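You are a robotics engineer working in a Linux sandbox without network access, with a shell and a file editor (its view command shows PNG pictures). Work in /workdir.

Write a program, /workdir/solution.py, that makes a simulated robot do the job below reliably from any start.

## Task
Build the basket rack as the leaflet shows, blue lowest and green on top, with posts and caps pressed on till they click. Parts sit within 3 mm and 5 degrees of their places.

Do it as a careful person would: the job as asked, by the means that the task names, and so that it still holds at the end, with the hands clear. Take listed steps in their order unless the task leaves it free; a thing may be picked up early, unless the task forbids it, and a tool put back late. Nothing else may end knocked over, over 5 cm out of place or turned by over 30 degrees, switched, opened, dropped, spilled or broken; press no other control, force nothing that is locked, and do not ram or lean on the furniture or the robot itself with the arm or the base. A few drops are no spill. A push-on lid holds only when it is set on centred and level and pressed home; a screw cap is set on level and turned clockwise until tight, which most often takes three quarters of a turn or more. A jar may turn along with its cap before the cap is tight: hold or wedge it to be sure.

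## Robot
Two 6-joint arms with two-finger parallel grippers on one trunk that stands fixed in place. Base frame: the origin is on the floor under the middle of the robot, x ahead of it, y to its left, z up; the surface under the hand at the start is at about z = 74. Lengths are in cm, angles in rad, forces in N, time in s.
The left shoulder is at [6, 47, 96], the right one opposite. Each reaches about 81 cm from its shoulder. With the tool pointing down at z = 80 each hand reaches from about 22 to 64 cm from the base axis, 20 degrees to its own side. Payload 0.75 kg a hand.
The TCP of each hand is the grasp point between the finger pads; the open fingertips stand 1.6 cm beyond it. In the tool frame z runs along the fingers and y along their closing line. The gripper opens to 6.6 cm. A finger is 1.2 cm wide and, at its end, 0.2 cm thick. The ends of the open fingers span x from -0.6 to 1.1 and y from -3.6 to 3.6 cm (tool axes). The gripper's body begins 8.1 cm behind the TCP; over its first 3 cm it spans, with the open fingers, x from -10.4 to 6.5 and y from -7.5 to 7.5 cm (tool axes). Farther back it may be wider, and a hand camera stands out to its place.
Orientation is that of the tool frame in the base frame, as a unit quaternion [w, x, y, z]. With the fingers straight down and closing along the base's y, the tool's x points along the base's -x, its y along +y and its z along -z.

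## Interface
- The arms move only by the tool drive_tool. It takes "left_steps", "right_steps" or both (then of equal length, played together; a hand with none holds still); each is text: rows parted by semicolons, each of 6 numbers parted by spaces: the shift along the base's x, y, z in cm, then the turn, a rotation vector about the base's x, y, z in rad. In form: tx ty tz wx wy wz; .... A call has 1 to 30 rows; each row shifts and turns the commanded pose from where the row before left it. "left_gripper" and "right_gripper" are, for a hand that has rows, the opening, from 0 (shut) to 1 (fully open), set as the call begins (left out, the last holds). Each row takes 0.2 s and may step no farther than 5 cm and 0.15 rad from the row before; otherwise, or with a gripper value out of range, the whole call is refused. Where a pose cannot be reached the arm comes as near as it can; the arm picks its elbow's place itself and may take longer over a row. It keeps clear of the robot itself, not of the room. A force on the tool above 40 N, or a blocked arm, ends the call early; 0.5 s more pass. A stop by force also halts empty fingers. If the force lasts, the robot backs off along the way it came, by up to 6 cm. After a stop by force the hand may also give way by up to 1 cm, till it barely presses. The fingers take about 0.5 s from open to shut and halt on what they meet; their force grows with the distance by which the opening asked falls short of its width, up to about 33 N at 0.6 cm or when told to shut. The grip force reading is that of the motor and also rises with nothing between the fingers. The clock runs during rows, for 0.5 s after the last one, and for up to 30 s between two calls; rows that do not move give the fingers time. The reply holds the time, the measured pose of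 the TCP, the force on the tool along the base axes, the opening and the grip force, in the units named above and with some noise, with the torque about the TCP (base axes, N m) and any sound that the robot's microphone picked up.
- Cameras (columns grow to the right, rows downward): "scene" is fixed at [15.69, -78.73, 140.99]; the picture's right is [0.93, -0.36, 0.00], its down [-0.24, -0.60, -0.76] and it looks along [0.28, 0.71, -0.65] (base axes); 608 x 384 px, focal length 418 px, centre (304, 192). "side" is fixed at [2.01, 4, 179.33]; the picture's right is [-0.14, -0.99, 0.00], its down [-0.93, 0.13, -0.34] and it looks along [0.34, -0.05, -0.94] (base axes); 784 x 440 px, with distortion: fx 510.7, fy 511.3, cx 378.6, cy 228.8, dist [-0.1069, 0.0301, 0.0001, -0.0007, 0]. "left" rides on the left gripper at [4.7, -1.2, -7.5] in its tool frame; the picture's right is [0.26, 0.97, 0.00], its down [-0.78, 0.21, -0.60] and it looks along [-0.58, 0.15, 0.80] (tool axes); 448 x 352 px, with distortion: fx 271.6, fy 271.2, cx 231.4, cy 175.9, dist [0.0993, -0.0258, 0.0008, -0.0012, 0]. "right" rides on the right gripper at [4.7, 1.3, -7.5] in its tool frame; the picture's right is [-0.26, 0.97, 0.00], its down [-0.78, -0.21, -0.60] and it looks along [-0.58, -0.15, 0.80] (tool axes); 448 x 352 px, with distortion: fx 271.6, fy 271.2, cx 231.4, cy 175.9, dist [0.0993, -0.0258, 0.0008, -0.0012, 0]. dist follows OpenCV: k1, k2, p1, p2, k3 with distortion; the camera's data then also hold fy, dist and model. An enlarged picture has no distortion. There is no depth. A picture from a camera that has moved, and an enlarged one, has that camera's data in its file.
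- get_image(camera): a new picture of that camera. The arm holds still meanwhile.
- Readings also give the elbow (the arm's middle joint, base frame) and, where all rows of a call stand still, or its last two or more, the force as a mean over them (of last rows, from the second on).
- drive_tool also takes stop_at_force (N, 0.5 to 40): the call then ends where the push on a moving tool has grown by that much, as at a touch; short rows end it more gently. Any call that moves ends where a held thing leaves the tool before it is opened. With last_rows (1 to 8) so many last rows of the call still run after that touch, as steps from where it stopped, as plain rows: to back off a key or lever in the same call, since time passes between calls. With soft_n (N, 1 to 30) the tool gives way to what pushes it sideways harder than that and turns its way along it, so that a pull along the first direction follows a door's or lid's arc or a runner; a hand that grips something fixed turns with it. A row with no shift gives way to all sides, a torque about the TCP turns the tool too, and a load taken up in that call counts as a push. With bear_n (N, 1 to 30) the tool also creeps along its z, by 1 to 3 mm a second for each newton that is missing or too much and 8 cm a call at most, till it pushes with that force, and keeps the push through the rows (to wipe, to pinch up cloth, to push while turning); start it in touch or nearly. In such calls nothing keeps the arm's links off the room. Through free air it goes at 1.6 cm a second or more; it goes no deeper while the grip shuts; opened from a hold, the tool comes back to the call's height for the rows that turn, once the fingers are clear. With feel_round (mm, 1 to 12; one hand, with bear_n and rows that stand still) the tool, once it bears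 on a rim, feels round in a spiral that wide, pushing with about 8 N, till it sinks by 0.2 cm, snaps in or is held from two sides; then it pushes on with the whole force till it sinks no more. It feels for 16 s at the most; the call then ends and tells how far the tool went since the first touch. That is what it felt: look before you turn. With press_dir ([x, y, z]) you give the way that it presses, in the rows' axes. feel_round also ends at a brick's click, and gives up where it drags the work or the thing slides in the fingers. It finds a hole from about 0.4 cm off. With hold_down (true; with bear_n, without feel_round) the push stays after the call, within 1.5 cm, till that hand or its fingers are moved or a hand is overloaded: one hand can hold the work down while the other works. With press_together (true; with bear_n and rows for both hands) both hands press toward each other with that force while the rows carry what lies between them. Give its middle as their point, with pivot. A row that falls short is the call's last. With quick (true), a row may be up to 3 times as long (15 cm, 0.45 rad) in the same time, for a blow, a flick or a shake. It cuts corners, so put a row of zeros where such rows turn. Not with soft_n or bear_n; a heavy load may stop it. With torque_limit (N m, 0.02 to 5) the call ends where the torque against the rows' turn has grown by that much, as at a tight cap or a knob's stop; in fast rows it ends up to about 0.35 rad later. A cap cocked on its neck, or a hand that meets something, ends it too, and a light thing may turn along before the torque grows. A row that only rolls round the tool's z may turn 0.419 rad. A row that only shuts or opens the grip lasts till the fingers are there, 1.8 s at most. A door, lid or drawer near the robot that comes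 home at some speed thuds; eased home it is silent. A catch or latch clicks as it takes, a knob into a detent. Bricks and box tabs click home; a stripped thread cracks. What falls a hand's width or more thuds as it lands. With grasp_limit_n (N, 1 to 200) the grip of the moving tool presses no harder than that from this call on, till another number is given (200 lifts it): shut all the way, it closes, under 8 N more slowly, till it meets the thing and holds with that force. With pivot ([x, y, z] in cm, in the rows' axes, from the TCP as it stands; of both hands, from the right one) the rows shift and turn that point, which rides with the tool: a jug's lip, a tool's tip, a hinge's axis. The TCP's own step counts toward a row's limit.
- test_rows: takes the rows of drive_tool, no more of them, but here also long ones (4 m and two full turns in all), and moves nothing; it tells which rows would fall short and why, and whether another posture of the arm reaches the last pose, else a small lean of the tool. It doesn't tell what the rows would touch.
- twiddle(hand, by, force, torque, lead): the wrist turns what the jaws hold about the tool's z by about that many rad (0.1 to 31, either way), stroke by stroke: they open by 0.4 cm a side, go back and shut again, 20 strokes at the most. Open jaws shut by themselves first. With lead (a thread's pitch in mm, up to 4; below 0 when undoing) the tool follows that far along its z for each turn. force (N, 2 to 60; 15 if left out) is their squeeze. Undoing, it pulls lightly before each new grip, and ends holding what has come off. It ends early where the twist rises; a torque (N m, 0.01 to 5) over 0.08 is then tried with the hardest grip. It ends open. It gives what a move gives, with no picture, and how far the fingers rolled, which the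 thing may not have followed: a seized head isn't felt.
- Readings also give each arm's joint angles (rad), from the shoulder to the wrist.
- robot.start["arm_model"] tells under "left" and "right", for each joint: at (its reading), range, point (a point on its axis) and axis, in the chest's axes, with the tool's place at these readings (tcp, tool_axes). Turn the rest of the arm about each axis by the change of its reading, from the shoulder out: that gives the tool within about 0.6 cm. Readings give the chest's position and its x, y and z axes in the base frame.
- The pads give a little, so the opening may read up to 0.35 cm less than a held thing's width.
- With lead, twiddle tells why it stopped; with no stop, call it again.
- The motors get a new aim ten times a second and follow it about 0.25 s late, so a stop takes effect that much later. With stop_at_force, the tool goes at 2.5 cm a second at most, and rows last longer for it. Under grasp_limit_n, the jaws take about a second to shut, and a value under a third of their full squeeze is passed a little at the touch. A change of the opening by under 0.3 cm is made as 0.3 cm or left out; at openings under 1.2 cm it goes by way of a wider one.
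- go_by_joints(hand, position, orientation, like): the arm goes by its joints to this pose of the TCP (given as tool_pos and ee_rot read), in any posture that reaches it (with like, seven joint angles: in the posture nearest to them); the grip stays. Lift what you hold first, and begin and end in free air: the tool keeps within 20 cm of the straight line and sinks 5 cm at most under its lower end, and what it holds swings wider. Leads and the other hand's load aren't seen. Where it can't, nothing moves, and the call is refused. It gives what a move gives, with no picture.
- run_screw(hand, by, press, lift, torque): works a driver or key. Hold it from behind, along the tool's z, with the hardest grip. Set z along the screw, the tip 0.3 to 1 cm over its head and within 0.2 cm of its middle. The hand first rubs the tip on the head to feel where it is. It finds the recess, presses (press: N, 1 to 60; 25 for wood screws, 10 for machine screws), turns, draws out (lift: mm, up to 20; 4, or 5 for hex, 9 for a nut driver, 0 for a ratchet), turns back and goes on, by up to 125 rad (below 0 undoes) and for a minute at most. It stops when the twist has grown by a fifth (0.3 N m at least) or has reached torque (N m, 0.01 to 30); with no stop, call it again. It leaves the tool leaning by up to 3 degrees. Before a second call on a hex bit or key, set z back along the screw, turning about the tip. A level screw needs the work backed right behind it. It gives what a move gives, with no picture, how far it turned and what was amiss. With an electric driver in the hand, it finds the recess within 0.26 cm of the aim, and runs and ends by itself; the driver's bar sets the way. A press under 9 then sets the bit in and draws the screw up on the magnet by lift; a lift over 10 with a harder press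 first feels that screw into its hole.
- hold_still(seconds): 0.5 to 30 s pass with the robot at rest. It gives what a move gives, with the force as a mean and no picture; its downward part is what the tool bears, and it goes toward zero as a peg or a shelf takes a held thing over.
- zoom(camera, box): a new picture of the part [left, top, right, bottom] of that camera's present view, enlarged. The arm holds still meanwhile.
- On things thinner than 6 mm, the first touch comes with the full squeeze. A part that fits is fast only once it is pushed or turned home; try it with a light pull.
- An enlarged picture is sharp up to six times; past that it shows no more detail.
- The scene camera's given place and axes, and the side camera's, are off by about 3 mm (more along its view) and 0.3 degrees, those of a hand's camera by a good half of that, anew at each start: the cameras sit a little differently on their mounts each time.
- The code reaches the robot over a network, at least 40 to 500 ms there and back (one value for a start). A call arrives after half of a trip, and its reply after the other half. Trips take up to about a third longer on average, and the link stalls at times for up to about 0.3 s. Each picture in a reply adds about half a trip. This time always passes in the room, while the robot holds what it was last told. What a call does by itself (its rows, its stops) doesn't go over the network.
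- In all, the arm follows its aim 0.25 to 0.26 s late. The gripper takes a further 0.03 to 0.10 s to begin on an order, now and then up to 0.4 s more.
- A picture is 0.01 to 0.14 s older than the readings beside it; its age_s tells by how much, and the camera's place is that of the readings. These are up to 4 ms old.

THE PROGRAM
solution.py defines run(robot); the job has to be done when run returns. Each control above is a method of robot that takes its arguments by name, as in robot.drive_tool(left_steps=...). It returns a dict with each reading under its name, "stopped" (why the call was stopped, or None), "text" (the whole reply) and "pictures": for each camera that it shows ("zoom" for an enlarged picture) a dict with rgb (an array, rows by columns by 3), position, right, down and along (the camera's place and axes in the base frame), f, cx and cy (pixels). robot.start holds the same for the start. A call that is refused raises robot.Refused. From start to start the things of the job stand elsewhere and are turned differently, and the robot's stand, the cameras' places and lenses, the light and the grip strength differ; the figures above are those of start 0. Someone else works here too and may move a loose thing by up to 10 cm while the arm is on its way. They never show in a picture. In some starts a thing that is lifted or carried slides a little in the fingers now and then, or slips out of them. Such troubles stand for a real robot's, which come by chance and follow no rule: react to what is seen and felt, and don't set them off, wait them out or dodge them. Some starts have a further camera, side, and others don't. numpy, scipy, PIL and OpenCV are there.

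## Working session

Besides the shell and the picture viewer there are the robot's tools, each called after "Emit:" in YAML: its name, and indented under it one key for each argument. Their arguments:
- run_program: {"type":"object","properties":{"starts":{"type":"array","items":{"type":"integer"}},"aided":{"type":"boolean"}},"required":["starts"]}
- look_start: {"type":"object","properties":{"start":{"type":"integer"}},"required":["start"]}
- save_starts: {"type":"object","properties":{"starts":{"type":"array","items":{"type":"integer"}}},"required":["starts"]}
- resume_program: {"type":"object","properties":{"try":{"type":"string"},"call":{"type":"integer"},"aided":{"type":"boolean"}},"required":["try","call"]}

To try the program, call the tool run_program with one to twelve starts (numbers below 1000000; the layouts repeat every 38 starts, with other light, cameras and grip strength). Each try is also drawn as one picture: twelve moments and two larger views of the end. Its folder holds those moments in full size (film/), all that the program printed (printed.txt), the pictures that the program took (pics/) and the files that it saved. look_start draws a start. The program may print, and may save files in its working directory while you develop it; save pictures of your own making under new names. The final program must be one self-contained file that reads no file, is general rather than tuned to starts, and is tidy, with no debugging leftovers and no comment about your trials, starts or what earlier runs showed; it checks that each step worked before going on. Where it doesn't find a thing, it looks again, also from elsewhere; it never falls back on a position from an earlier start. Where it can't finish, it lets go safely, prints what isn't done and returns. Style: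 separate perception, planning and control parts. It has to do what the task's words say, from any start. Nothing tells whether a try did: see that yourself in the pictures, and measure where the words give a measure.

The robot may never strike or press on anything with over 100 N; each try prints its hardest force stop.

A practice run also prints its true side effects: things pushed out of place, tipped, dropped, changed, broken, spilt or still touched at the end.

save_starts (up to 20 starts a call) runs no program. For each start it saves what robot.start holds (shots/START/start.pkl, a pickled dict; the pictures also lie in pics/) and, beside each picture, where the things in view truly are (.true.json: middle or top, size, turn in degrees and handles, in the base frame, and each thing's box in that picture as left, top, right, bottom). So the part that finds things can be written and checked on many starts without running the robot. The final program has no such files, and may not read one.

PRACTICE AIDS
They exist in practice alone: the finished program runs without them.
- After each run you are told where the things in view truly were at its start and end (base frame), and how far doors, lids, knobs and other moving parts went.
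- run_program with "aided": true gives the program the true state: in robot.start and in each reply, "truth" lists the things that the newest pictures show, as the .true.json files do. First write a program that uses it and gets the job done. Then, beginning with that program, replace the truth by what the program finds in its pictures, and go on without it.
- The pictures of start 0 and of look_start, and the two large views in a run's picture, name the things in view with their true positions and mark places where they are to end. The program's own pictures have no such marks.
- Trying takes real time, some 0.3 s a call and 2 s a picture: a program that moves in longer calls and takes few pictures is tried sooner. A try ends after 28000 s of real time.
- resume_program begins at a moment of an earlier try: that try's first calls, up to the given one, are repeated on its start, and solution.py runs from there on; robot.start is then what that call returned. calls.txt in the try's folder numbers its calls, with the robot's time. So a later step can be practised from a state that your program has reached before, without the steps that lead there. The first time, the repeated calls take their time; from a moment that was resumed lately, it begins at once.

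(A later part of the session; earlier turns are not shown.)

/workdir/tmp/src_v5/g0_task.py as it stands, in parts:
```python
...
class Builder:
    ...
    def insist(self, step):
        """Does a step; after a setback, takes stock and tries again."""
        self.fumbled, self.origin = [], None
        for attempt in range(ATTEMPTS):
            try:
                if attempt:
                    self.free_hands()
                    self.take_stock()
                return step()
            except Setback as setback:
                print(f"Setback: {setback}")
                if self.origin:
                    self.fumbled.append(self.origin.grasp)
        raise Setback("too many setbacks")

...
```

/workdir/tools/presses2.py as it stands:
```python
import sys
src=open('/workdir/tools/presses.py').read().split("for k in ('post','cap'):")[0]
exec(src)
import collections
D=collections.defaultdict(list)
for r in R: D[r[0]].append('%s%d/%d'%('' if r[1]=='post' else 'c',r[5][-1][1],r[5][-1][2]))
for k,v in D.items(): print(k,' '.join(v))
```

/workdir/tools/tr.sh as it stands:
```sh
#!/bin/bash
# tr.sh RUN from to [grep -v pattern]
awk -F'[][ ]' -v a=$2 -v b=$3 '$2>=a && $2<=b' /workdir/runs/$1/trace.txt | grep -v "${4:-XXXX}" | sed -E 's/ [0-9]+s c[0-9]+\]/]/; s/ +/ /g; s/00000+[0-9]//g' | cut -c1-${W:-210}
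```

Emit:
run_program:
  starts: [12,17,40,39,42,44,45,46,47,48,49,41]
  aided: true

```text
start 12: the program ran to its end; ended at 1282 s after 1004 calls; force stops 5, the hardest at 54 N; side effects: rack cap2 is still touched; picture: runs/018_start12/film.png
truly, at the start (base frame, cm): rack basket middle [56.6, 12.0, 76.8], turned 6.0 degrees; rack basket middle [59.0, 38.1, 76.8], turned 81.0 degrees; rack basket middle [56.7, -25.0, 76.8], turned -88.0 degrees; basket divider middle [30.3, 1.9, 76.0], turned -79.0 degrees; hook-on cup middle [31.6, 28.5, 76.5], turned -180.0 degrees; hook-on cup middle [40.4, -5.1, 76.5], turned 115.0 degrees; rack post middle [39.3, 36.0, 75.0], turned 157.0 degrees; rack post middle [44.3, 49.3, 75.0], turned 92.0 degrees; rack post middle [34.7, 46.0, 75.0], turned 96.0 degrees; rack post middle [36.0, 16.2, 75.0], turned -43.0 degrees; rack post middle [33.0, -18.2, 75.0], turned -10.0 degrees; rack post middle [54.2, -4.0, 75.0], turned 29.0 degrees; rack post middle [41.9, -21.4, 75.0], turned 151.0 degrees; rack post middle [29.9, -24.3, 75.0], turned -73.0 degrees; corner cap middle [38.7, 26.4, 75.2], turned 127.0 degrees; corner cap middle [41.7, 9.0, 75.2], turned 118.0 degrees
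truly, at the end (base frame, cm): rack basket middle [27.7, -4.2, 76.8], turned -109.0 degrees; rack basket middle [27.8, -4.3, 88.4], turned 71.0 degrees; rack basket middle [35.3, 14.1, 79.2], turned -101.0 degrees; basket divider middle [47.4, -41.6, 76.0], turned 0.0 degrees; hook-on cup middle [32.0, 29.0, 76.5], turned -177.0 degrees; hook-on cup middle [41.3, -31.4, 76.5], turned 120.0 degrees; rack post middle [36.9, 2.5, 94.1], turned 41.0 degrees; rack post middle [36.8, 2.6, 82.6], turned 42.0 degrees; rack post middle [24.7, 6.7, 82.6], turned 39.0 degrees; rack post middle [24.8, 6.7, 94.1], turned -159.0 degrees; rack post middle [30.7, -15.2, 82.6], turned 119.0 degrees; rack post middle [18.6, -11.0, 82.6], turned -50.0 degrees; rack post middle [18.7, -11.1, 94.1], turned -59.0 degrees; rack post middle [30.8, -15.3, 94.1], turned -69.0 degrees; corner cap middle [67.3, 55.7, 75.0], turned 167.0 degrees; corner cap middle [44.1, 19.3, 75.2], turned 141.0 degrees

start 17: the program ran to its end; ended at 469 s after 374 calls; force stops 0; side effects: none; picture: runs/018_start17/film.png
truly, at the start (base frame, cm): rack basket middle [49.3, -1.1, 76.8], turned -149.0 degrees; rack basket middle [54.4, 23.8, 76.8], turned -85.0 degrees; rack basket middle [52.7, -24.4, 76.8], turned 15.0 degrees; basket divider middle [26.8, 9.2, 76.0], turned -44.0 degrees; hook-on cup middle [30.3, 18.9, 76.5], turned -94.0 degrees; hook-on cup middle [30.2, -54.6, 76.5], turned 122.0 degrees; rack post middle [38.4, 17.8, 75.0], turned -79.0 degrees; rack post middle [29.2, -11.1, 75.0], turned 156.0 degrees; rack post middle [29.3, 27.3, 75.0], turned -26.0 degrees; rack post middle [33.6, 39.2, 75.0], turned -135.0 degrees; rack post middle [36.5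, -32.9, 75.0], turned 71.0 degrees; rack post middle [25.9, -18.2, 75.0], turned -152.0 degrees; rack post middle [29.8, -34.2, 75.0], turned 19.0 degrees; rack post middle [35.5, -24.0, 75.0], turned -28.0 degrees; corner cap middle [27.1, -2.1, 75.2], turned -98.0 degrees; corner cap middle [22.4, -25.0, 75.2], turned -101.0 degrees
truly, at the end (base frame, cm): rack basket middle [46.5, -2.2, 76.9], turned -100.0 degrees; rack basket middle [54.4, 23.8, 76.8], turned -85.0 degrees; rack basket middle [52.7, -24.4, 76.8], turned 15.0 degrees; basket divider middle [26.8, 9.2, 76.0], turned -44.0 degrees; hook-on cup middle [30.3, 18.9, 76.5], turned -94.0 degrees; hook-on cup middle [30.2, -54.6, 76.5], turned 122.0 degrees; rack post middle [41.9, 8.2, 82.7], turned -135.0 degrees; rack post middle [51.1, -12.6, 82.6], turned 145.0 degrees; rack post middle [29.3, 27.3, 75.0], turned -26.0 degrees; rack post middle [54.5, 5.9, 82.6], turned 67.0 degrees; rack post middle [36.5, -32.9, 75.0], turned 71.0 degrees; rack post middle [25.9, -18.2, 75.0], turned -152.0 degrees; rack post middle [29.8, -34.2, 75.0], turned 19.0 degrees; rack post middle [35.5, -24.0, 75.0], turned -28.0 degrees; corner cap middle [40.4, 27.5, 75.2], turned -140.0 degrees; corner cap middle [26.5, -25.7, 75.2], turned 98.0 degrees

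start 40: the program ran to its end; ended at 1649 s after 1277 calls; force stops 3, the hardest at 40 N; side effects: none; picture: runs/018_start40/film.png
truly, at the start (base frame, cm): rack basket middle [56.8, -14.3, 76.8], turned -3.0 degrees; rack basket middle [52.8, 9.2, 76.8], turned -10.0 degrees; rack basket middle [66.5, -47.2, 76.8], turned 173.0 degrees; basket divider middle [31.1, -12.5, 76.0], turned -65.0 degrees; hook-on cup middle [31.6, 19.5, 76.5], turned -172.0 degrees; hook-on cup middle [32.5, -50.7, 76.5], turned -89.0 degrees; rack post middle [41.7, -13.2, 75.0], turned 103.0 degrees; rack post middle [37.4, 6.2, 75.0], turned 87.0 degrees; rack post middle [29.9, 31.6, 75.0], turned -37.0 degrees; rack post middle [39.7, 28.4, 75.0], turned -85.0 degrees; rack post middle [62.8, -30.9, 75.0], turned 142.0 degrees; rack post middle [44.5, -46.3, 75.0], turned 3.0 degrees; rack post middle [34.0, -41.6, 75.0], turned 128.0 degrees; rack post middle [36.2, -59.4, 75.0], turned -56.0 degrees; corner cap middle [30.7, -25.1, 75.2], turned -10.0 degrees; corner cap middle [36.4, -23.2, 75.2], turned -115.0 degrees
truly, at the end (base frame, cm): rack basket middle [32.0, 1.8, 76.9], turned 97.0 degrees; rack basket middle [32.0, 1.8, 88.4], turned -83.0 degrees; rack basket middle [32.1, 1.8, 99.9], turned -83.0 degrees; basket divider middle [44.9, -32.5, 76.0], turned -150.0 degrees; hook-on cup middle [32.5, -50.7, 76.5], turned -89.0 degrees; rack post middle [24.5, 10.4, 94.1], turned -133.0 degrees; rack post middle [37.2, 11.9, 94.1], turned -128.0 degrees; rack post middle [24.5, 10.4, 82.6], turned 84.0 degrees; rack post middle [39.5, -6.7, 82.6], turned -39.0 degrees; rack post middle [39.6, -6.7, 94.1], turned 157.0 degrees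; rack post middle [26.8, -8.3, 82.6], turned -55.0 degrees; rack post middle [26.9, -8.3, 94.1], turned -64.0 degrees; corner cap middle [28.3, -27.4, 75.2], turned -31.0 degrees; corner cap middle [37.3, 11.9, 102.7], turned 149.0 degrees; corner cap middle [26.9, -8.3, 102.7], turned -114.0 degrees; corner cap middle [39.6, -6.7, 102.7], turned 4.0 degrees

start 39: the program ran to its end; ended at 964 s after 836 calls; force stops 5, the hardest at 52 N; side effects: none; picture: runs/018_start39/film.png
truly, at the start (base frame, cm): rack basket middle [48.3, 10.9, 76.8], turned -109.0 degrees; rack basket middle [52.9, 37.7, 76.8], turned 94.0 degrees; rack basket middle [54.0, -15.0, 76.8], turned 83.0 degrees; basket divider middle [30.6, 10.8, 76.0], turned -119.0 degrees; hook-on cup middle [38.3, 33.5, 76.5], turned 167.0 degrees; hook-on cup middle [27.7, -24.0, 76.5], turned 180.0 degrees; rack post middle [25.0, 19.8, 75.0], turned 174.0 degrees; rack post middle [39.0, 48.1, 75.0], turned -136.0 degrees; rack post middle [30.9, 29.0, 75.0], turned -82.0 degrees; rack post middle [23.7, 27.3, 75.0], turned 112.0 degrees; rack post middle [26.9, -35.5, 75.0], turned -99.0 degrees; rack post middle [49.8, -41.4, 75.0], turned -109.0 degrees; rack post middle [33.9, -42.4, 75.0], turned -109.0 degrees; rack post middle [34.8, -18.1, 75.0], turned 5.0 degrees; corner cap middle [36.8, -9.9, 75.2], turned 22.0 degrees; corner cap middle [23.6, -16.8, 75.2], turned 8.0 degrees
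truly, at the end (base frame, cm): rack basket middle [67.7, -25.1, 76.8], turned 82.0 degrees; rack basket middle [52.9, 37.7, 76.8], turned 94.0 degrees; rack basket middle [53.4, -15.3, 76.8], turned 80.0 degrees; basket divider middle [44.7, -26.5, 74.5], turned 152.0 degrees; hook-on cup middle [38.3, 33.5, 76.5], turned 167.0 degrees; hook-on cup middle [27.7, -24.0, 76.5], turned 180.0 degrees; rack post middle [75.4, -16.7, 82.6], turned 27.0 degrees; rack post middle [62.7, -14.8, 82.6], turned 51.0 degrees; rack post middle [30.9, 29.0, 75.0], turned -82.0 degrees; rack post middle [23.7, 27.3, 75.0], turned 112.0 degrees; rack post middle [26.9, -35.5, 75.0], turned -99.0 degrees; rack post middle [72.7, -35.3, 82.6], turned 143.0 degrees; rack post middle [60.1, -33.5, 82.6], turned -77.0 degrees; rack post middle [40.5, -46.3, 75.0], turned 135.0 degrees; corner cap middle [36.8, -9.9, 75.2], turned 22.0 degrees; corner cap middle [34.4, -30.7, 75.2], turned -65.0 degrees

start 42: the program ran to its end; ended at 1465 s after 988 calls; force stops 0; side effects: none; picture: runs/018_start42/film.png
truly, at the start (base frame, cm): rack basket middle [52.0, -7.0, 76.8], turned -90.0 degrees; rack basket middle [55.0, 23.1, 76.8], turned -90.0 degrees; rack basket middle [59.6, -36.5, 76.8], turned 167.0 degrees; basket divider middle [33.6, 12.3, 76.0], turned 142.0 degrees; hook-on cup middle [30.2, 22.9, 76.5], turned -140.0 degrees; hook-on cup middle [41.9, -32.7, 76.5], turned 64.0 degrees; rack post middle [43.9, 9.7, 75.0], turned -82.0 degrees; rack post middle [30.7, 3.1, 75.0], turned -159.0 degrees; rack post middle [41.6, 24.4, 75.0], turned 79.0 degrees; rack post middle [31.5, 42.3, 75.0], turned 123.0 degrees; rack post middle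 [36.3, -6.7, 75.0], turned 148.0 degrees; rack post middle [41.2, -22.4, 75.0], turned -123.0 degrees; rack post middle [41.0, -44.8, 75.0], turned -64.0 degrees; rack post middle [31.1, -24.3, 75.0], turned -113.0 degrees; corner cap middle [64.5, 9.0, 75.2], turned -78.0 degrees; corner cap middle [40.7, 0.3, 75.2], turned 68.0 degrees
truly, at the end (base frame, cm): rack basket middle [34.9, -0.8, 76.9], turned -90.0 degrees; rack basket middle [35.0, -0.8, 88.4], turned -90.0 degrees; rack basket middle [35.0, -0.9, 99.9], turned -90.0 degrees; basket divider middle [41.1, 17.0, 74.5], turned 168.0 degrees; hook-on cup middle [30.2, 22.9, 76.5], turned -140.0 degrees; hook-on cup middle [41.9, -32.7, 76.5], turned 64.0 degrees; rack post middle [28.5, 8.6, 94.1], turned 134.0 degrees; rack post middle [28.5, 8.6, 82.6], turned 86.0 degrees; rack post middle [28.5, -10.2, 82.6], turned 48.0 degrees; rack post middle [41.3, 8.6, 94.1], turned 60.0 degrees; rack post middle [41.3, 8.6, 82.6], turned 79.0 degrees; rack post middle [41.4, -10.2, 94.1], turned -61.0 degrees; rack post middle [41.3, -10.2, 82.6], turned -12.0 degrees; rack post middle [28.6, -10.2, 94.1], turned -60.0 degrees; corner cap middle [28.6, 8.5, 102.7], turned 144.0 degrees; corner cap middle [41.4, -10.3, 102.7], turned 51.0 degrees

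start 44: the program ran to its end; ended at 1445 s after 1091 calls; force stops 0; side effects: none; picture: runs/018_start44/film.png
truly, at the start (base frame, cm): rack basket middle [56.6, 3.5, 76.8], turned 2.0 degrees; rack basket middle [54.9, 23.9, 76.8], turned -87.0 degrees; rack basket middle [64.4, -31.7, 76.8], turned 22.0 degrees; basket divider middle [66.2, -7.8, 76.0], turned -2.0 degrees; hook-on cup middle [36.1, 21.9, 76.5], turned 84.0 degrees; hook-on cup middle [44.3, -29.2, 76.5], turned -75.0 degrees; rack post middle [39.0, 1.1, 75.0], turned 83.0 degrees; rack post middle [32.7, 14.4, 75.0], turned 158.0 degrees; rack post middle [38.0, 41.1, 75.0], turned -144.0 degrees; rack post middle [36.6, 30.7, 75.0], turned 47.0 degrees; rack post middle [39.0, -13.8, 75.0], turned -27.0 degrees; rack post middle [29.4, -11.5, 75.0], turned 102.0 degrees; rack post middle [40.3, -40.8, 75.0], turned 10.0 degrees; rack post middle [51.1, -47.7, 75.0], turned -119.0 degrees; corner cap middle [50.0, -15.1, 75.2], turned -99.0 degrees; corner cap middle [42.3, 11.6, 75.2], turned 60.0 degrees
truly, at the end (base frame, cm): rack basket middle [40.5, -1.3, 76.9], turned 90.0 degrees; rack basket middle [40.5, -1.2, 88.4], turned -90.0 degrees; rack basket middle [40.5, -1.1, 99.9], turned 90.0 degrees; basket divider middle [40.4, -1.1, 99.4], turned 180.0 degrees; hook-on cup middle [40.5, 10.3, 99.3], turned 180.0 degrees; hook-on cup middle [40.5, -12.6, 99.3], turned 0.0 degrees; rack post middle [46.9, 8.1, 82.6], turned 75.0 degrees; rack post middle [34.1, 8.2, 94.1], turned -150.0 degrees; rack post middle [34.1, 8.2, 82.6], turned 60.0 degrees; rack post middle [46.9, 8.2, 94.1], turned 81.0 degrees; rack post middle [34.1, -10.7,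 82.6], turned -61.0 degrees; rack post middle [46.9, -10.6, 94.1], turned -34.0 degrees; rack post middle [34.1, -10.6, 94.1], turned 151.0 degrees; rack post middle [46.9, -10.7, 82.6], turned 151.0 degrees; corner cap middle [34.1, 8.3, 102.7], turned -167.0 degrees; corner cap middle [46.9, 8.3, 102.7], turned 136.0 degrees

start 45: the program ran to its end; ended at 2420 s after 1677 calls; force stops 0; side effects: none; picture: runs/018_start45/film.png
truly, at the start (base frame, cm): rack basket middle [47.0, -2.0, 76.8], turned -90.0 degrees; rack basket middle [47.6, 27.8, 76.8], turned -95.0 degrees; rack basket middle [65.1, -29.6, 76.8], turned -29.0 degrees; basket divider middle [22.6, -9.5, 76.0], turned -80.0 degrees; hook-on cup middle [30.6, 45.8, 76.5], turned 79.0 degrees; hook-on cup middle [36.2, -30.0, 76.5], turned 54.0 degrees; rack post middle [25.8, 24.4, 75.0], turned 149.0 degrees; rack post middle [28.7, 34.0, 75.0], turned -41.0 degrees; rack post middle [34.6, 12.8, 75.0], turned -102.0 degrees; rack post middle [53.0, 11.4, 75.0], turned 41.0 degrees; rack post middle [47.5, -26.3, 75.0], turned -56.0 degrees; rack post middle [26.5, 3.8, 75.0], turned -165.0 degrees; rack post middle [36.3, -17.4, 75.0], turned -60.0 degrees; rack post middle [34.3, -40.4, 75.0], turned -163.0 degrees; corner cap middle [35.8, 24.5, 75.2], turned 83.0 degrees; corner cap middle [42.2, 13.1, 75.2], turned 173.0 degrees
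truly, at the end (base frame, cm): rack basket middle [39.1, -1.7, 76.9], turned -101.0 degrees; rack basket middle [39.1, -1.8, 88.4], turned -101.0 degrees; rack basket middle [39.1, -1.8, 99.9], turned 79.0 degrees; basket divider middle [47.7, -41.3, 76.0], turned -180.0 degrees; hook-on cup middle [35.6, 49.7, 76.5], turned 78.0 degrees; hook-on cup middle [36.2, -30.0, 76.5], turned 54.0 degrees; rack post middle [34.6, 8.6, 94.1], turned 34.0 degrees; rack post middle [47.1, 6.3, 94.1], turned 169.0 degrees; rack post middle [34.5, 8.7, 82.6], turned -120.0 degrees; rack post middle [47.1, 6.3, 82.6], turned 178.0 degrees; rack post middle [31.1, -9.8, 82.6], turned -89.0 degrees; rack post middle [43.7, -12.2, 94.1], turned -33.0 degrees; rack post middle [43.7, -12.1, 82.6], turned -56.0 degrees; rack post middle [31.1, -9.8, 94.1], turned -71.0 degrees; corner cap middle [47.2, 6.3, 102.7], turned -140.0 degrees; corner cap middle [31.0, -9.8, 102.8], turned -102.0 degrees

start 46: the program ran to its end; ended at 2094 s after 1551 calls; force stops 0; side effects: none; picture: runs/018_start46/film.png
truly, at the start (base frame, cm): rack basket middle [54.9, -2.1, 76.8], turned -82.0 degrees; rack basket middle [61.3, 32.3, 76.8], turned -76.0 degrees; rack basket middle [66.5, -29.4, 76.8], turned -137.0 degrees; basket divider middle [38.6, 6.1, 76.0], turned -86.0 degrees; hook-on cup middle [34.5, 25.6, 76.5], turned 54.0 degrees; hook-on cup middle [40.8, -50.0, 76.5], turned 116.0 degrees; rack post middle [32.7, 15.3, 75.0], turned 2.0 degrees; rack post middle [37.4, 39.5, 75.0], turned 114.0 degrees; rack post middle [47.3, 28.3, 75.0], turned -78.0 degrees; rack post middle [45.9, 42.1, 75.0], turned -60.0 degrees; rack post middle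 [45.5, -39.6, 75.0], turned -146.0 degrees; rack post middle [38.6, -24.3, 75.0], turned 54.0 degrees; rack post middle [29.6, -26.4, 75.0], turned 85.0 degrees; rack post middle [34.0, -36.8, 75.0], turned -140.0 degrees; corner cap middle [42.6, 0.2, 75.2], turned -172.0 degrees; corner cap middle [61.3, 15.3, 75.2], turned -91.0 degrees
truly, at the end (base frame, cm): rack basket middle [35.8, -1.5, 76.9], turned -90.0 degrees; rack basket middle [35.8, -1.4, 88.4], turned -90.0 degrees; rack basket middle [35.8, -1.4, 99.9], turned -90.0 degrees; basket divider middle [45.1, -29.5, 76.0], turned 30.0 degrees; hook-on cup middle [34.5, 25.6, 76.5], turned 54.0 degrees; hook-on cup middle [40.8, -50.0, 76.5], turned 116.0 degrees; rack post middle [42.3, 8.0, 94.1], turned 59.0 degrees; rack post middle [29.4, 7.9, 82.6], turned 30.0 degrees; rack post middle [42.2, 7.9, 82.6], turned 61.0 degrees; rack post middle [29.5, 8.0, 94.1], turned 42.0 degrees; rack post middle [42.2, -10.8, 94.1], turned -61.0 degrees; rack post middle [29.4, -10.9, 82.6], turned -30.0 degrees; rack post middle [42.2, -10.9, 82.6], turned -61.0 degrees; rack post middle [29.4, -10.8, 94.1], turned -60.0 degrees; corner cap middle [42.2, -10.8, 102.7], turned -95.0 degrees; corner cap middle [29.4, 8.1, 102.7], turned 128.0 degrees

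start 47: the program ran to its end; ended at 1262 s after 1161 calls; force stops 1, the hardest at 45 N; side effects: none; picture: runs/018_start47/film.png
truly, at the start (base frame, cm): rack basket middle [42.4, -0.1, 76.8], turned -180.0 degrees; rack basket middle [45.6, 34.3, 76.8], turned -95.0 degrees; rack basket middle [50.5, -32.5, 76.8], turned -81.0 degrees; basket divider middle [25.0, 16.8, 76.0], turned 1.0 degrees; hook-on cup middle [25.6, 46.7, 76.5], turned 124.0 degrees; hook-on cup middle [20.8, -21.8, 76.5], turned -170.0 degrees; rack post middle [52.8, 19.7, 75.0], turned -1.0 degrees; rack post middle [38.1, 17.2, 75.0], turned 149.0 degrees; rack post middle [30.7, 33.5, 75.0], turned -131.0 degrees; rack post middle [23.1, 30.7, 75.0], turned 90.0 degrees; rack post middle [23.0, -8.2, 75.0], turned 92.0 degrees; rack post middle [45.5, -15.3, 75.0], turned 132.0 degrees; rack post middle [32.4, -25.4, 75.0], turned -134.0 degrees; rack post middle [26.9, -40.5, 75.0], turned -48.0 degrees; corner cap middle [34.0, -15.3, 75.2], turned -174.0 degrees; corner cap middle [22.4, 0.6, 75.2], turned -58.0 degrees
truly, at the end (base frame, cm): rack basket middle [37.3, -0.1, 76.8], turned 88.0 degrees; rack basket middle [37.3, 0.0, 88.4], turned -92.0 degrees; rack basket middle [37.3, 0.0, 99.9], turned -92.0 degrees; basket divider middle [37.3, 0.0, 99.4], turned -2.0 degrees; hook-on cup middle [37.6, 11.5, 99.3], turned 178.0 degrees; hook-on cup middle [36.8, -11.4, 99.3], turned -2.0 degrees; rack post middle [31.1, 9.5, 82.6], turned 102.0 degrees; rack post middle [31.2, 9.6, 94.1], turned 42.0 degrees; rack post middle [30.6, -9.3, 82.6], turned -78.0 degrees; rack post middle [30.6, -9.2, 94.1], turned 160.0 degrees; rack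 post middle [43.4, -9.6, 94.1], turned -135.0 degrees; rack post middle [43.4, -9.7, 82.6], turned 149.0 degrees; corner cap middle [43.4, -9.5, 102.7], turned 67.0 degrees; corner cap middle [30.6, -9.2, 102.7], turned 172.0 degrees; corner cap middle [31.2, 9.6, 102.7], turned -176.0 degrees; corner cap middle [44.0, 9.2, 102.7], turned -116.0 degrees

start 48: the program ran to its end; ended at 1139 s after 968 calls; force stops 0; side effects: none; picture: runs/018_start48/film.png
truly, at the start (base frame, cm): rack basket middle [52.0, -2.0, 76.8], turned -90.0 degrees; rack basket middle [55.4, 27.5, 76.8], turned -100.0 degrees; rack basket middle [50.5, -36.7, 76.8], turned 9.0 degrees; basket divider middle [41.1, 0.8, 76.0], turned -93.0 degrees; hook-on cup middle [39.2, 42.5, 76.5], turned 18.0 degrees; hook-on cup middle [34.0, -3.2, 76.5], turned -74.0 degrees; rack post middle [51.3, 11.7, 75.0], turned 160.0 degrees; rack post middle [34.5, 19.9, 75.0], turned 57.0 degrees; rack post middle [44.4, 11.3, 75.0], turned 166.0 degrees; rack post middle [31.0, 30.0, 75.0], turned 128.0 degrees; rack post middle [38.4, -14.8, 75.0], turned 124.0 degrees; rack post middle [64.9, -19.1, 75.0], turned -53.0 degrees; rack post middle [30.2, -38.6, 75.0], turned 85.0 degrees; rack post middle [50.2, -19.6, 75.0], turned 153.0 degrees; corner cap middle [66.9, -11.0, 75.2], turned 143.0 degrees; corner cap middle [30.5, 6.8, 75.2], turned -155.0 degrees
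truly, at the end (base frame, cm): rack basket middle [36.1, 1.2, 76.9], turned -90.0 degrees; rack basket middle [36.1, 1.2, 88.4], turned -90.0 degrees; rack basket middle [36.0, 1.2, 99.9], turned 90.0 degrees; basket divider middle [48.1, 43.1, 74.5], turned 151.0 degrees; hook-on cup middle [39.2, 42.5, 76.5], turned 18.0 degrees; hook-on cup middle [35.8, -24.8, 76.5], turned -150.0 degrees; rack post middle [29.6, 10.5, 94.1], turned 61.0 degrees; rack post middle [29.6, 10.5, 82.6], turned 30.0 degrees; rack post middle [42.4, 10.6, 82.6], turned 81.0 degrees; rack post middle [42.4, 10.6, 94.1], turned 69.0 degrees; rack post middle [42.5, -8.2, 94.1], turned -60.0 degrees; rack post middle [29.7, -8.3, 94.1], turned -113.0 degrees; rack post middle [29.8, -8.3, 82.6], turned -11.0 degrees; rack post middle [42.6, -8.2, 82.6], turned -75.0 degrees; corner cap middle [29.6, 10.6, 102.7], turned 165.0 degrees; corner cap middle [42.4, 10.6, 102.7], turned 66.0 degrees

start 49: the program ran to its end; ended at 1641 s after 1325 calls; force stops 0; side effects: none; picture: runs/018_start49/film.png
truly, at the start (base frame, cm): rack basket middle [59.1, -2.3, 76.8], turned -172.0 degrees; rack basket middle [57.1, 25.5, 76.8], turned 180.0 degrees; rack basket middle [64.3, -29.3, 76.8], turned 20.0 degrees; basket divider middle [36.2, 10.5, 76.0], turned -172.0 degrees; hook-on cup middle [34.3, 40.0, 76.5], turned -80.0 degrees; hook-on cup middle [30.2, -2.6, 76.5], turned 119.0 degrees; rack post middle [38.4, 30.0, 75.0], turned 81.0 degrees; rack post middle [53.5, 12.5, 75.0], turned 126.0 degrees; rack post middle [31.6, 21.0, 75.0], turned -96.0 degrees; rack post middle [47.2, 37.4, 75.0], turned -17.0 degrees; rack post middle [28.5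, -30.4, 75.0], turned -99.0 degrees; rack post middle [39.9, 2.3, 75.0], turned -57.0 degrees; rack post middle [55.3, -45.2, 75.0], turned 171.0 degrees; rack post middle [38.1, -25.9, 75.0], turned 79.0 degrees; corner cap middle [41.3, 22.3, 75.2], turned 9.0 degrees; corner cap middle [41.2, -5.4, 75.2], turned -17.0 degrees
truly, at the end (base frame, cm): rack basket middle [36.1, 0.2, 76.9], turned -89.0 degrees; rack basket middle [36.1, 0.2, 88.4], turned 91.0 degrees; rack basket middle [64.3, -29.3, 76.8], turned 20.0 degrees; basket divider middle [40.6, 23.2, 75.7], turned 169.0 degrees; hook-on cup middle [34.3, 40.0, 76.5], turned -80.0 degrees; hook-on cup middle [46.5, -33.9, 76.5], turned 0.0 degrees; rack post middle [29.5, 9.4, 82.6], turned 79.0 degrees; rack post middle [42.3, 9.7, 94.1], turned 61.0 degrees; rack post middle [42.3, 9.7, 82.6], turned 92.0 degrees; rack post middle [29.5, 9.4, 94.2], turned -148.0 degrees; rack post middle [29.9, -9.3, 94.1], turned -59.0 degrees; rack post middle [42.7, -9.1, 82.6], turned 139.0 degrees; rack post middle [42.7, -9.1, 94.1], turned -59.0 degrees; rack post middle [29.9, -9.4, 82.6], turned -60.0 degrees; corner cap middle [41.4, 21.2, 75.2], turned 10.0 degrees; corner cap middle [50.9, -20.3, 75.2], turned 160.0 degrees

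start 41: the program ran to its end; ended at 1005 s after 948 calls; force stops 0; side effects: none; picture: runs/018_start41/film.png
truly, at the start (base frame, cm): rack basket middle [55.0, 0.8, 76.8], turned -59.0 degrees; rack basket middle [54.0, 32.0, 76.8], turned -90.0 degrees; rack basket middle [61.8, -24.6, 76.8], turned 0.0 degrees; basket divider middle [34.1, -0.2, 76.0], turned -66.0 degrees; hook-on cup middle [30.8, 29.7, 76.5], turned -13.0 degrees; hook-on cup middle [46.0, -30.9, 76.5], turned 0.0 degrees; rack post middle [52.6, 49.6, 75.0], turned -63.0 degrees; rack post middle [33.8, 10.8, 75.0], turned 141.0 degrees; rack post middle [39.1, 21.5, 75.0], turned -82.0 degrees; rack post middle [39.0, 44.7, 75.0], turned -109.0 degrees; rack post middle [33.9, -20.0, 75.0], turned 8.0 degrees; rack post middle [35.2, -39.8, 75.0], turned 103.0 degrees; rack post middle [36.0, -26.6, 75.0], turned -39.0 degrees; rack post middle [56.9, -38.9, 75.0], turned -61.0 degrees; corner cap middle [40.4, 33.6, 75.2], turned 63.0 degrees; corner cap middle [29.5, -11.9, 75.2], turned 171.0 degrees
truly, at the end (base frame, cm): rack basket middle [35.4, 2.0, 76.9], turned -89.0 degrees; rack basket middle [35.4, 2.1, 88.4], turned -89.0 degrees; rack basket middle [35.3, 2.1, 99.9], turned 91.0 degrees; basket divider middle [35.4, 2.1, 99.4], turned -179.0 degrees; hook-on cup middle [35.3, 13.6, 99.3], turned -179.0 degrees; hook-on cup middle [35.4, -9.3, 99.3], turned 1.0 degrees; rack post middle [28.9, 11.4, 94.1], turned -145.0 degrees; rack post middle [28.9, 11.4, 82.6], turned 79.0 degrees; rack post middle [41.7, 11.6, 94.1], turned 63.0 degrees; rack post middle [41.7, 11.5, 82.6], turned 91.0 degrees; rack post middle [29.1, -7.4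, 82.6], turned -30.0 degrees; rack post middle [41.9, -7.3, 82.6], turned -75.0 degrees; rack post middle [41.9, -7.2, 94.1], turned -60.0 degrees; rack post middle [29.1, -7.4, 94.1], turned -60.0 degrees; corner cap middle [41.6, 11.6, 102.7], turned -120.0 degrees; corner cap middle [29.0, -7.3, 102.7], turned -1.0 degrees
```

```bash
cd /workdir; for d in runs/018_*; do echo "$d snaps $(grep -c 'heard: snap' $d/trace.txt) pops $(grep -c 'heard: pop' $d/trace.txt) $(grep JUDGE $d/trace.txt | cut -c1-60)"; grep "PRINT\|FAILED" $d/trace.txt | sed -E 's/ [0-9]+s c[0-9]+\]/]/; s/PRINT //; s/Setback: //' | grep -v injected | cut -c1-110 | head -24; done
```

```text
runs/018_start12 snaps 10 pops 1 [1000 1281s c91] JUDGE 16 FAIL ['cap 633.9mm 0deg tilt90', '
[175] INJECT drop post(40.3,-47.3,82.4)
[298] the fingers shut to 0.00 cm on the post
[724] INJECT drop cap(41.9,9.2,109.9)
[881] Not found: white cap
[966] the cap doesn't show in the fingers
[973] the left arm was stopped: stopped in row 5 (left hand): the force on the tool passed its limit at 54 N (
[979] the left arm was stopped: stopped in row 6 (left hand): the force on the tool passed its limit at 47 N (
[985] the left arm was stopped: stopped in row 6 (left hand): the force on the tool passed its limit at 49 N (
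[992] the left arm was stopped: stopped in row 5 (left hand): the force on the tool passed its limit at 43 N (
[992] FAILED Setback('too many setbacks')
[998] the left arm was stopped: stopped in row 6 (left hand): the force on the tool passed its limit at 51 N (
runs/018_start17 snaps 2 pops 0 [370 469s c38] JUDGE 17 FAIL ['cup 435.9mm 132deg tilt0', 'b
[143] the rack isn't where it was
[263] INJECT drop post(41.8,8.3,89.7)
[294] the post isn't where it was
[311] the post isn't where it was
[329] the post isn't where it was
[347] the post isn't where it was
[365] the post isn't where it was
[365] FAILED Setback('too many setbacks')
runs/018_start39 snaps 4 pops 0 [832 963s c86] JUDGE 16 FAIL ['basket 530.0mm 14deg tilt0', 
[53] INJECT drop divider(30.9,10.6,83.1)
[302] INJECT drop post(28.3,-6.6,89.6)
[488] Not found: white post
[517] the post or the rack has shifted too far
[731] Not found: white post
[802] the right arm was stopped: stopped in row 3 (right hand): the force on the tool passed its limit at 40 N
[809] the right arm was stopped: stopped in row 5 (right hand): the force on the tool passed its limit at 44 N
[816] the right arm was stopped: stopped in row 5 (right hand): the force on the tool passed its limit at 52 N
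[823] the right arm was stopped: stopped in row 5 (right hand): the force on the tool passed its limit at 44 N
[823] FAILED Setback('too many setbacks')
[830] the right arm was stopped: stopped in row 5 (right hand): the force on the tool passed its limit at 40 N
[832] the right arm was stopped: stopped in row 6 (right hand): the held thing left the tool; the commanded po
runs/018_start40 snaps 11 pops 0 [1273 1647s c148] JUDGE 18 FAIL ['cup 470.6mm 96deg tilt0', 
[271] INJECT drop pink(52.7,9.4,83.6)
[335] INJECT drop post(36.0,-59.5,81.9)
[655] INJECT drop cap(25.5,-7.0,110.0)
[817] Not found: white cap
[856] the right arm was stopped: stopped in row 2 (right hand): the force on the tool passed its limit at 40 N
[868] the cap isn't where it was
[1029] Not found: white cap
[1083] the right arm was stopped: stopped in row 3 (right hand): the force on the tool passed its limit at 40 
[1095] the cap isn't where it was
[1257] Not found: white cap
[1267] the right arm was stopped: stopped in row 4 (right hand): the force on the tool passed its limit at 40 
[1267] FAILED Setback('too many setbacks')
runs/018_start41 snaps 12 pops 0 [944 1005s c73] JUDGE 16 PASS ['cup 2.3mm 0deg tilt2', 'post
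[80] INJECT drop post(48.1,48.4,82.1)
[256] INJECT drop post(48.1,48.1,82.0)
[838] the divider doesn't sit in its seat
[864] INJECT drop divider(36.2,1.4,106.5)
runs/018_start42 snaps 12 pops 0 [984 1463s c62] JUDGE 16 FAIL ['cup 313.2mm 64deg tilt0', 'd
[55] INJECT drop divider(41.2,22.3,83.1)
[242] INJECT drop post(41.0,-44.7,82.1)
[318] the post isn't where it was
[579] INJECT drop post(39.6,27.8,85.4)
[909] no grasp on the divider is in reach
[923] no grasp on the divider is in reach
[937] no grasp on the divider is in reach
[951] no grasp on the divider is in reach
[965] no grasp on the divider is in reach
[979] no grasp on the divider is in reach
[979] FAILED Setback('too many setbacks')
runs/018_start44 snaps 12 pops 0 [1087 1443s c82] JUDGE 16 PASS ['post 2.1mm 0deg tilt0', 'po
[344] INJECT drop post(29.6,-11.5,82.0)
[476] INJECT drop post(36.8,30.7,81.9)
[500] the post lies otherwise than was thought
[638] the right arm was stopped: stopped in row 6 (right hand): the held thing left the tool; the commanded po
[699] INJECT drop cap(42.5,11.6,82.2)
runs/018_start45 snaps 11 pops 0 [1673 2418s c293] JUDGE 16 FAIL ['divider 467.3mm 11deg tilt
[106] INJECT drop post(53.2,11.2,82.1)
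[189] INJECT drop divider(47.9,-41.6,83.3)
[223] a cup seems to have been moved
[473] a divider seems to have been moved
[768] INJECT drop cap(31.0,-10.0,109.7)
[954] Not found: white cap
[954] the part is missing
[1134] Not found: white cap
[1134] the part is missing
[1306] Not found: white cap
[1306] the part is missing
[1489] Not found: white cap
[1489] the part is missing
[1665] Not found: white cap
[1665] the part is missing
[1665] FAILED Setback('too many setbacks')
runs/018_start46 snaps 11 pops 0 [1547 2092s c172] JUDGE 16 FAIL ['cup 438.9mm 116deg tilt0',
[444] INJECT drop post(46.2,41.9,82.2)
[674] INJECT drop cap(60.5,16.4,94.1)
[695] the cap isn't where it was
[762] INJECT drop cap(29.7,-10.5,109.7)
[920] Not found: white cap
[920] the part is missing
[1078] Not found: white cap
[1078] the part is missing
[1234] Not found: white cap
[1234] the part is missing
[1386] Not found: white cap
[1386] the part is missing
[1542] Not found: white cap
[1542] the part is missing
[1542] FAILED Setback('too many setbacks')
runs/018_start47 snaps 12 pops 0 [1157 1262s c90] JUDGE 18 PASS ['post 1.8mm 0deg tilt0', 'po
[267] the post hasn't clicked home
[340] the left arm was stopped: stopped in row 2 (left hand): the force on the tool passed its limit at 45 N (
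[377] INJECT drop post(39.3,17.4,82.4)
[523] INJECT drop post(32.9,-25.3,82.3)
[544] the post lies otherwise than was thought
[656] INJECT drop post(45.8,-15.5,82.0)
[1056] the cup isn't where it was
[1072] the cup isn't where it was
runs/018_start48 snaps 12 pops 0 [964 1138s c63] JUDGE 16 FAIL ['divider 502.4mm 29deg tilt10
[102] INJECT drop divider(49.6,45.4,83.2)
[349] the post hasn't clicked home
[545] INJECT drop post(30.9,29.6,82.1)
[610] INJECT drop post(52.5,-22.0,82.1)
[898] no grasp on the divider is in reach
[911] no grasp on the divider is in reach
[923] no grasp on the divider is in reach
[935] no grasp on the divider is in reach
[947] no grasp on the divider is in reach
[959] no grasp on the divider is in reach
[959] FAILED Setback('too many setbacks')
runs/018_start49 snaps 7 pops 0 [1321 1640s c175] JUDGE 16 FAIL ['basket 408.1mm 71deg tilt0
[83] INJECT drop divider(44.8,23.8,82.9)
[480] INJECT drop post(29.4,9.1,101.0)
[650] Not found: white post
[650] the part is missing
[810] Not found: white post
[810] the part is missing
[984] Not found: white post
[984] the part is missing
[1156] Not found: white post
[1156] the part is missing
[1316] Not found: white post
[1316] the part is missing
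[1316] FAILED Setback('too many setbacks')
```

```bash
cd /workdir && W=330 tools/tr.sh 018_start44 622 662 "nudge\|watch"; echo; python tools/presses2.py 018
```

```text
[622] grip 3.95
[623] mount
[623] make_room
[623] pick T[0.1 right w0.3 sk0.0 <green(64.6,-31.8,76.8) 0.0 p[ 58. -27. 77.] z[ 0.2 0.1 -1. ] q[ 0.4 0.8 1.3 0. 0.7 -0. ] o2.1> -> <0 0.1 p[ 34. -6. 100.] z[ 0. 0.3 -1. ] q[ 0.9 0.4 1.3 0.2 1.3 -0.7] o2.1>]
[628] check_on green(64.6,-31.8,76.8)
[637] grip 0.24
[638] REPLY stopped in row 6 (right hand): the held thing left the tool; the commanded pose is now the measured one ['stopped in row 6 (right hand): the held thing left the tool; the commanded pose is now the measured one']
[638] SETBACK in pick the right arm was stopped: stopped in row 6 (right hand): the held thing left the tool; the commanded pose is now the measured one
[638] PRINT Setback: the right arm was stopped: stopped in row 6 (right hand): the held thing left the tool; the commanded pose is now the measured one
[638] free_hands
[642] take_stock
[642] views_of [40.72 -1.58 88.33] 1.00
[646] views_of [ 64.61 -31.77 76.85] 1.00
[650] strays []
[650] mount
[650] pick T[0.1 right w0.3 sk0.0 <green(63.5,-31.2,76.8) 0.0 p[ 57. -27. 77.] z[ 0.2 0.1 -1. ] q[ 0.4 0.8 1.4 0. 0.7 -0.1] o2.1> -> <0 0.1 p[ 34. -6. 100.] z[ 0. 0.3 -1. ] q[ 0.9 0.4 1.3 0.2 1.3 -0.7] o2.1>]
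[654] check_on green(63.5,-31.1,76.8)
[661] grip 0.24
[662] seat_held <0 0.1 p[ 34. -6. 100.] z[ 0. 0.3 -1. ] q[ 0.9 0.4 1.3 0.2 1.3 -0.7] o2.1> [ 0. 0. 23.]

018_start12 14/15 10/14 14/17 14/20 18/20 18/18 14/18 18/21 c14/19
018_start17 14/17 22/20
018_start39 14/17 18/19 22/22
018_start40 10/13 18/19 14/17 22/22 14/16 22/21 22/24 18/18 c14/19
018_start41 22/21 14/16 14/18 10/13 18/19 22/22 10/13 10/15 c18/21 c10/15 c14/19
018_start42 18/18 14/16 10/12 14/15 18/19 22/21 14/19 18/19 c18/22 c10/19 c18/23 c18/24
018_start44 22/23 10/14 14/17 18/19 10/12 18/21 22/23 c14/19 c14/19 c18/24 c14/17
018_start45 18/19 14/15 14/17 14/16 14/16 18/17 14/16 18/20 c10/14 c18/19 c14/24
018_start46 22/23 14/16 14/20 22/24 18/20 22/23 18/20 18/23 c14/18 c10/14 c14/20
018_start47 10/12 10/12 14/17 28/38 28/36 30/37 18/18 18/18 14/18 14/17 10/18 c14/19 c10/16 c18/23 c10/19
018_start48 14/15 14/17 14/17 28/37 29/36 14/14 26/23 18/20 14/17 c22/22 c14/19 c18/22
018_start49 22/20 18/20 18/18 10/14 14/16 18/18 14/18
```

```bash
cd /workdir && W=170 tools/tr.sh 018_start47 236 267 "watch"; echo; W=250 tools/tr.sh 018_start47 325 342 "watch"
```

```text
[238] fit_held [0.98 0.95] scene:1.00/48 left:0.96/75 side:1.00/53 slid [ -1. -0.4 0.5 -3.8 -6. -15.6] rack [-1.8 0. -0.5 -3.4]
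[238] seated_tool err mm/mrad [ 0.4 -0.6 27.4 7. 14.8 -4.9]
[240] nudge [ 0.2 -0.6 0.2 -1.9 -9.3 4.7] F0 [ 2. -1. 3.]
[243] fit_held [0.99 0.95] scene:1.00/37 left:0.97/78 side:1.00/48 slid [-0. 0. 0. 0.2 -0.9 0.8] rack [-0.1 -0.4 0.1 -0.2]
[243] seated_tool err mm/mrad [ 0.2 -0.6 16.3 0.2 -9.5 4.4]
[244] nudge [-0.8 -0.1 -1. 2.7 -1.3 -3. ] F0 [-4. 1. 4.]
[245] nudge [ 0.1 0.7 0.7 -2. -0.2 3.4] F0 [-4. 2. 7.]
[245] lower 0.07
[246] nudge [ 2. -0. 6.3 -8. 1.9 3.9] F0 [-7. 7. 20.]
[247] nudge [ 2.2 -0.2 6.6 -9.8 1.7 3.5] F0 [-6. 8. 23.]
[247] lower 0.66
[248] nudge [-0.1 -0.1 1.6 -3.7 0.4 -0.9] F6 [-1. 4. 20.]
[249] nudge [ 0.3 -0.6 0.1 1.3 -2.4 4.2] F10 [ 2. 2. 23.]
[250] nudge [-0.5 -0.3 1.1 1.3 -3.8 0.1] F14 [ 1. -4. 23.]
[251] nudge [-0.7 -0.2 1.1 1.1 -5.6 -0.7] F18 [ 2. -5. 27.]
[252] nudge [-0.9 -0.1 1.1 0. -7. -1.9] F22 [ 3. -8. 29.]
[253] nudge [-1.7 -0.2 0.9 -0.5 -7.3 -6.3] F25 [ 2. -9. 31.]
[254] nudge [-1.6 -0.1 1. -0.5 -7.2 -6. ] F28 [ 3. -8. 34.]
[255] nudge [-0.3 0.1 1.1 -1.6 -5.4 1.3] F29 [ 2. -5. 36.]
[256] nudge [-0.5 0.2 1. -1.3 -5.9 -0.3] F28 [ 2. -8. 38.]
[257] nudge [ 0. 0.4 0.9 -4.6 2.9 0.4] F0 [-1. 1. 11.]
[257] press clicks 1
[258] nudge [ 0.1 0. 1.2 -0.4 -0.3 0.1] F6 [ 0. -2. 15.]
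[259] nudge [ 0.1 0.1 0.9 -0. -0. 0.4] F10 [ 0. -2. 18.]
[260] nudge [0.1 0.1 0.9 0.1 0.1 0.2] F14 [ 2. -4. 24.]
[261] nudge [-0.4 -0.3 0.6 2.7 -4.3 -1.6] F18 [ 3. -6. 28.]
[262] nudge [-0.5 -0.2 1. 3.5 -5.1 -1.4] F22 [ 3. -6. 31.]
[263] nudge [-0.7 -0.1 0.9 3.7 -4.7 -1.7] F25 [ 3. -7. 34.]
[264] nudge [-0.9 -0. 1.1 2.8 -5.1 -4. ] F26 [ 1. -7. 32.]
[265] nudge [-0.9 0.1 1.2 1.2 -4.6 -4.2] F28 [ 1. -7. 36.]
[266] nudge [ 0.1 0.4 1.2 -0.2 -1.5 4.3] F28 [ 4. -7. 36.]
[267] nudge [ 0.7 0. 0.8 -4.2 1. 1.8] F0 [ 1. -0. 9.]
[267] press clicks 1
[267] SETBACK in seat_held the post hasn't clicked home
[267] PRINT Setback: the post hasn't clicked home
[267] free_hands

[325] nudge [-0.9 -0. 1. 0.9 -5.6 -2. ] F14 [ 1. -4. 20.]
[326] nudge [-1. -0. 1. 0.9 -5.5 -2.2] F18 [ 3. -5. 21.]
[327] nudge [-1. 0.1 1. 1. -5.4 -2.1] F22 [ 2. -5. 26.]
[328] nudge [-1.2 0.1 0.9 0.7 -5.2 -3.2] F26 [ 0. -6. 31.]
[329] nudge [-1.1 0.1 0.9 0.9 -5.2 -3. ] F28 [ 4. -8. 33.]
[330] nudge [-0.8 0.2 1.1 0.6 -4.9 -1.3] F30 [ 4. -7. 35.]
[331] nudge [-0.6 0.2 1. 0.4 -4.2 0.4] F30 [ 3. -7. 37.]
[332] nudge [ 0.1 0. 0.5 -1.6 1.6 0.2] F0 [1. 1. 9.]
[332] press clicks 1
[333] nudge [-0.2 -0.3 0.3 4.7 -3.3 -0.6] F6 [ 1. -1. 14.]
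[334] nudge [-0.2 -0.3 1. 4.7 -3.3 -0.6] F10 [ 1. -2. 16.]
[335] nudge [-0.4 -0.2 1.1 3.4 -2.5 -1. ] F14 [ 1. -5. 18.]
[336] nudge [-0.6 -0.2 1.1 2.4 -2.5 -2.6] F18 [ 1. -5. 22.]
[337] nudge [-0.1 -0. 1.1 2. -2. -0.2] F22 [ 2. -5. 26.]
[338] nudge [ 0.8 0.1 1.2 0.8 -2.8 4.1] F26 [ 4. -6. 30.]
[339] nudge [ 0.5 0.2 1.1 -0.4 -2.7 3.8] F29 [ 5. -8. 36.]
[340] REPLY stopped in row 2 (left hand): the force on the tool passed its limit at 45 N (the readings are from after the stop); the commanded pose is now the measured one ['stops so far: 1, the hardest at 45 N', 'stopped in row 2 (left hand): the fo
[340] SETBACK in nudge the left arm was stopped: stopped in row 2 (left hand): the force on the tool passed its limit at 45 N (the readings are from after the stop); the commanded pose is now the measured one
[340] PRINT Setback: the left arm was stopped: stopped in row 2 (left hand): the force on the tool passed its limit at 45 N (the readings are from after the stop); the commanded pose is now the measured one
[340] free_hands
[341] REPLY None ['stops so far: 1, the hardest at 45 N']
[342] REPLY None ['stops so far: 1, the hardest at 45 N']
```

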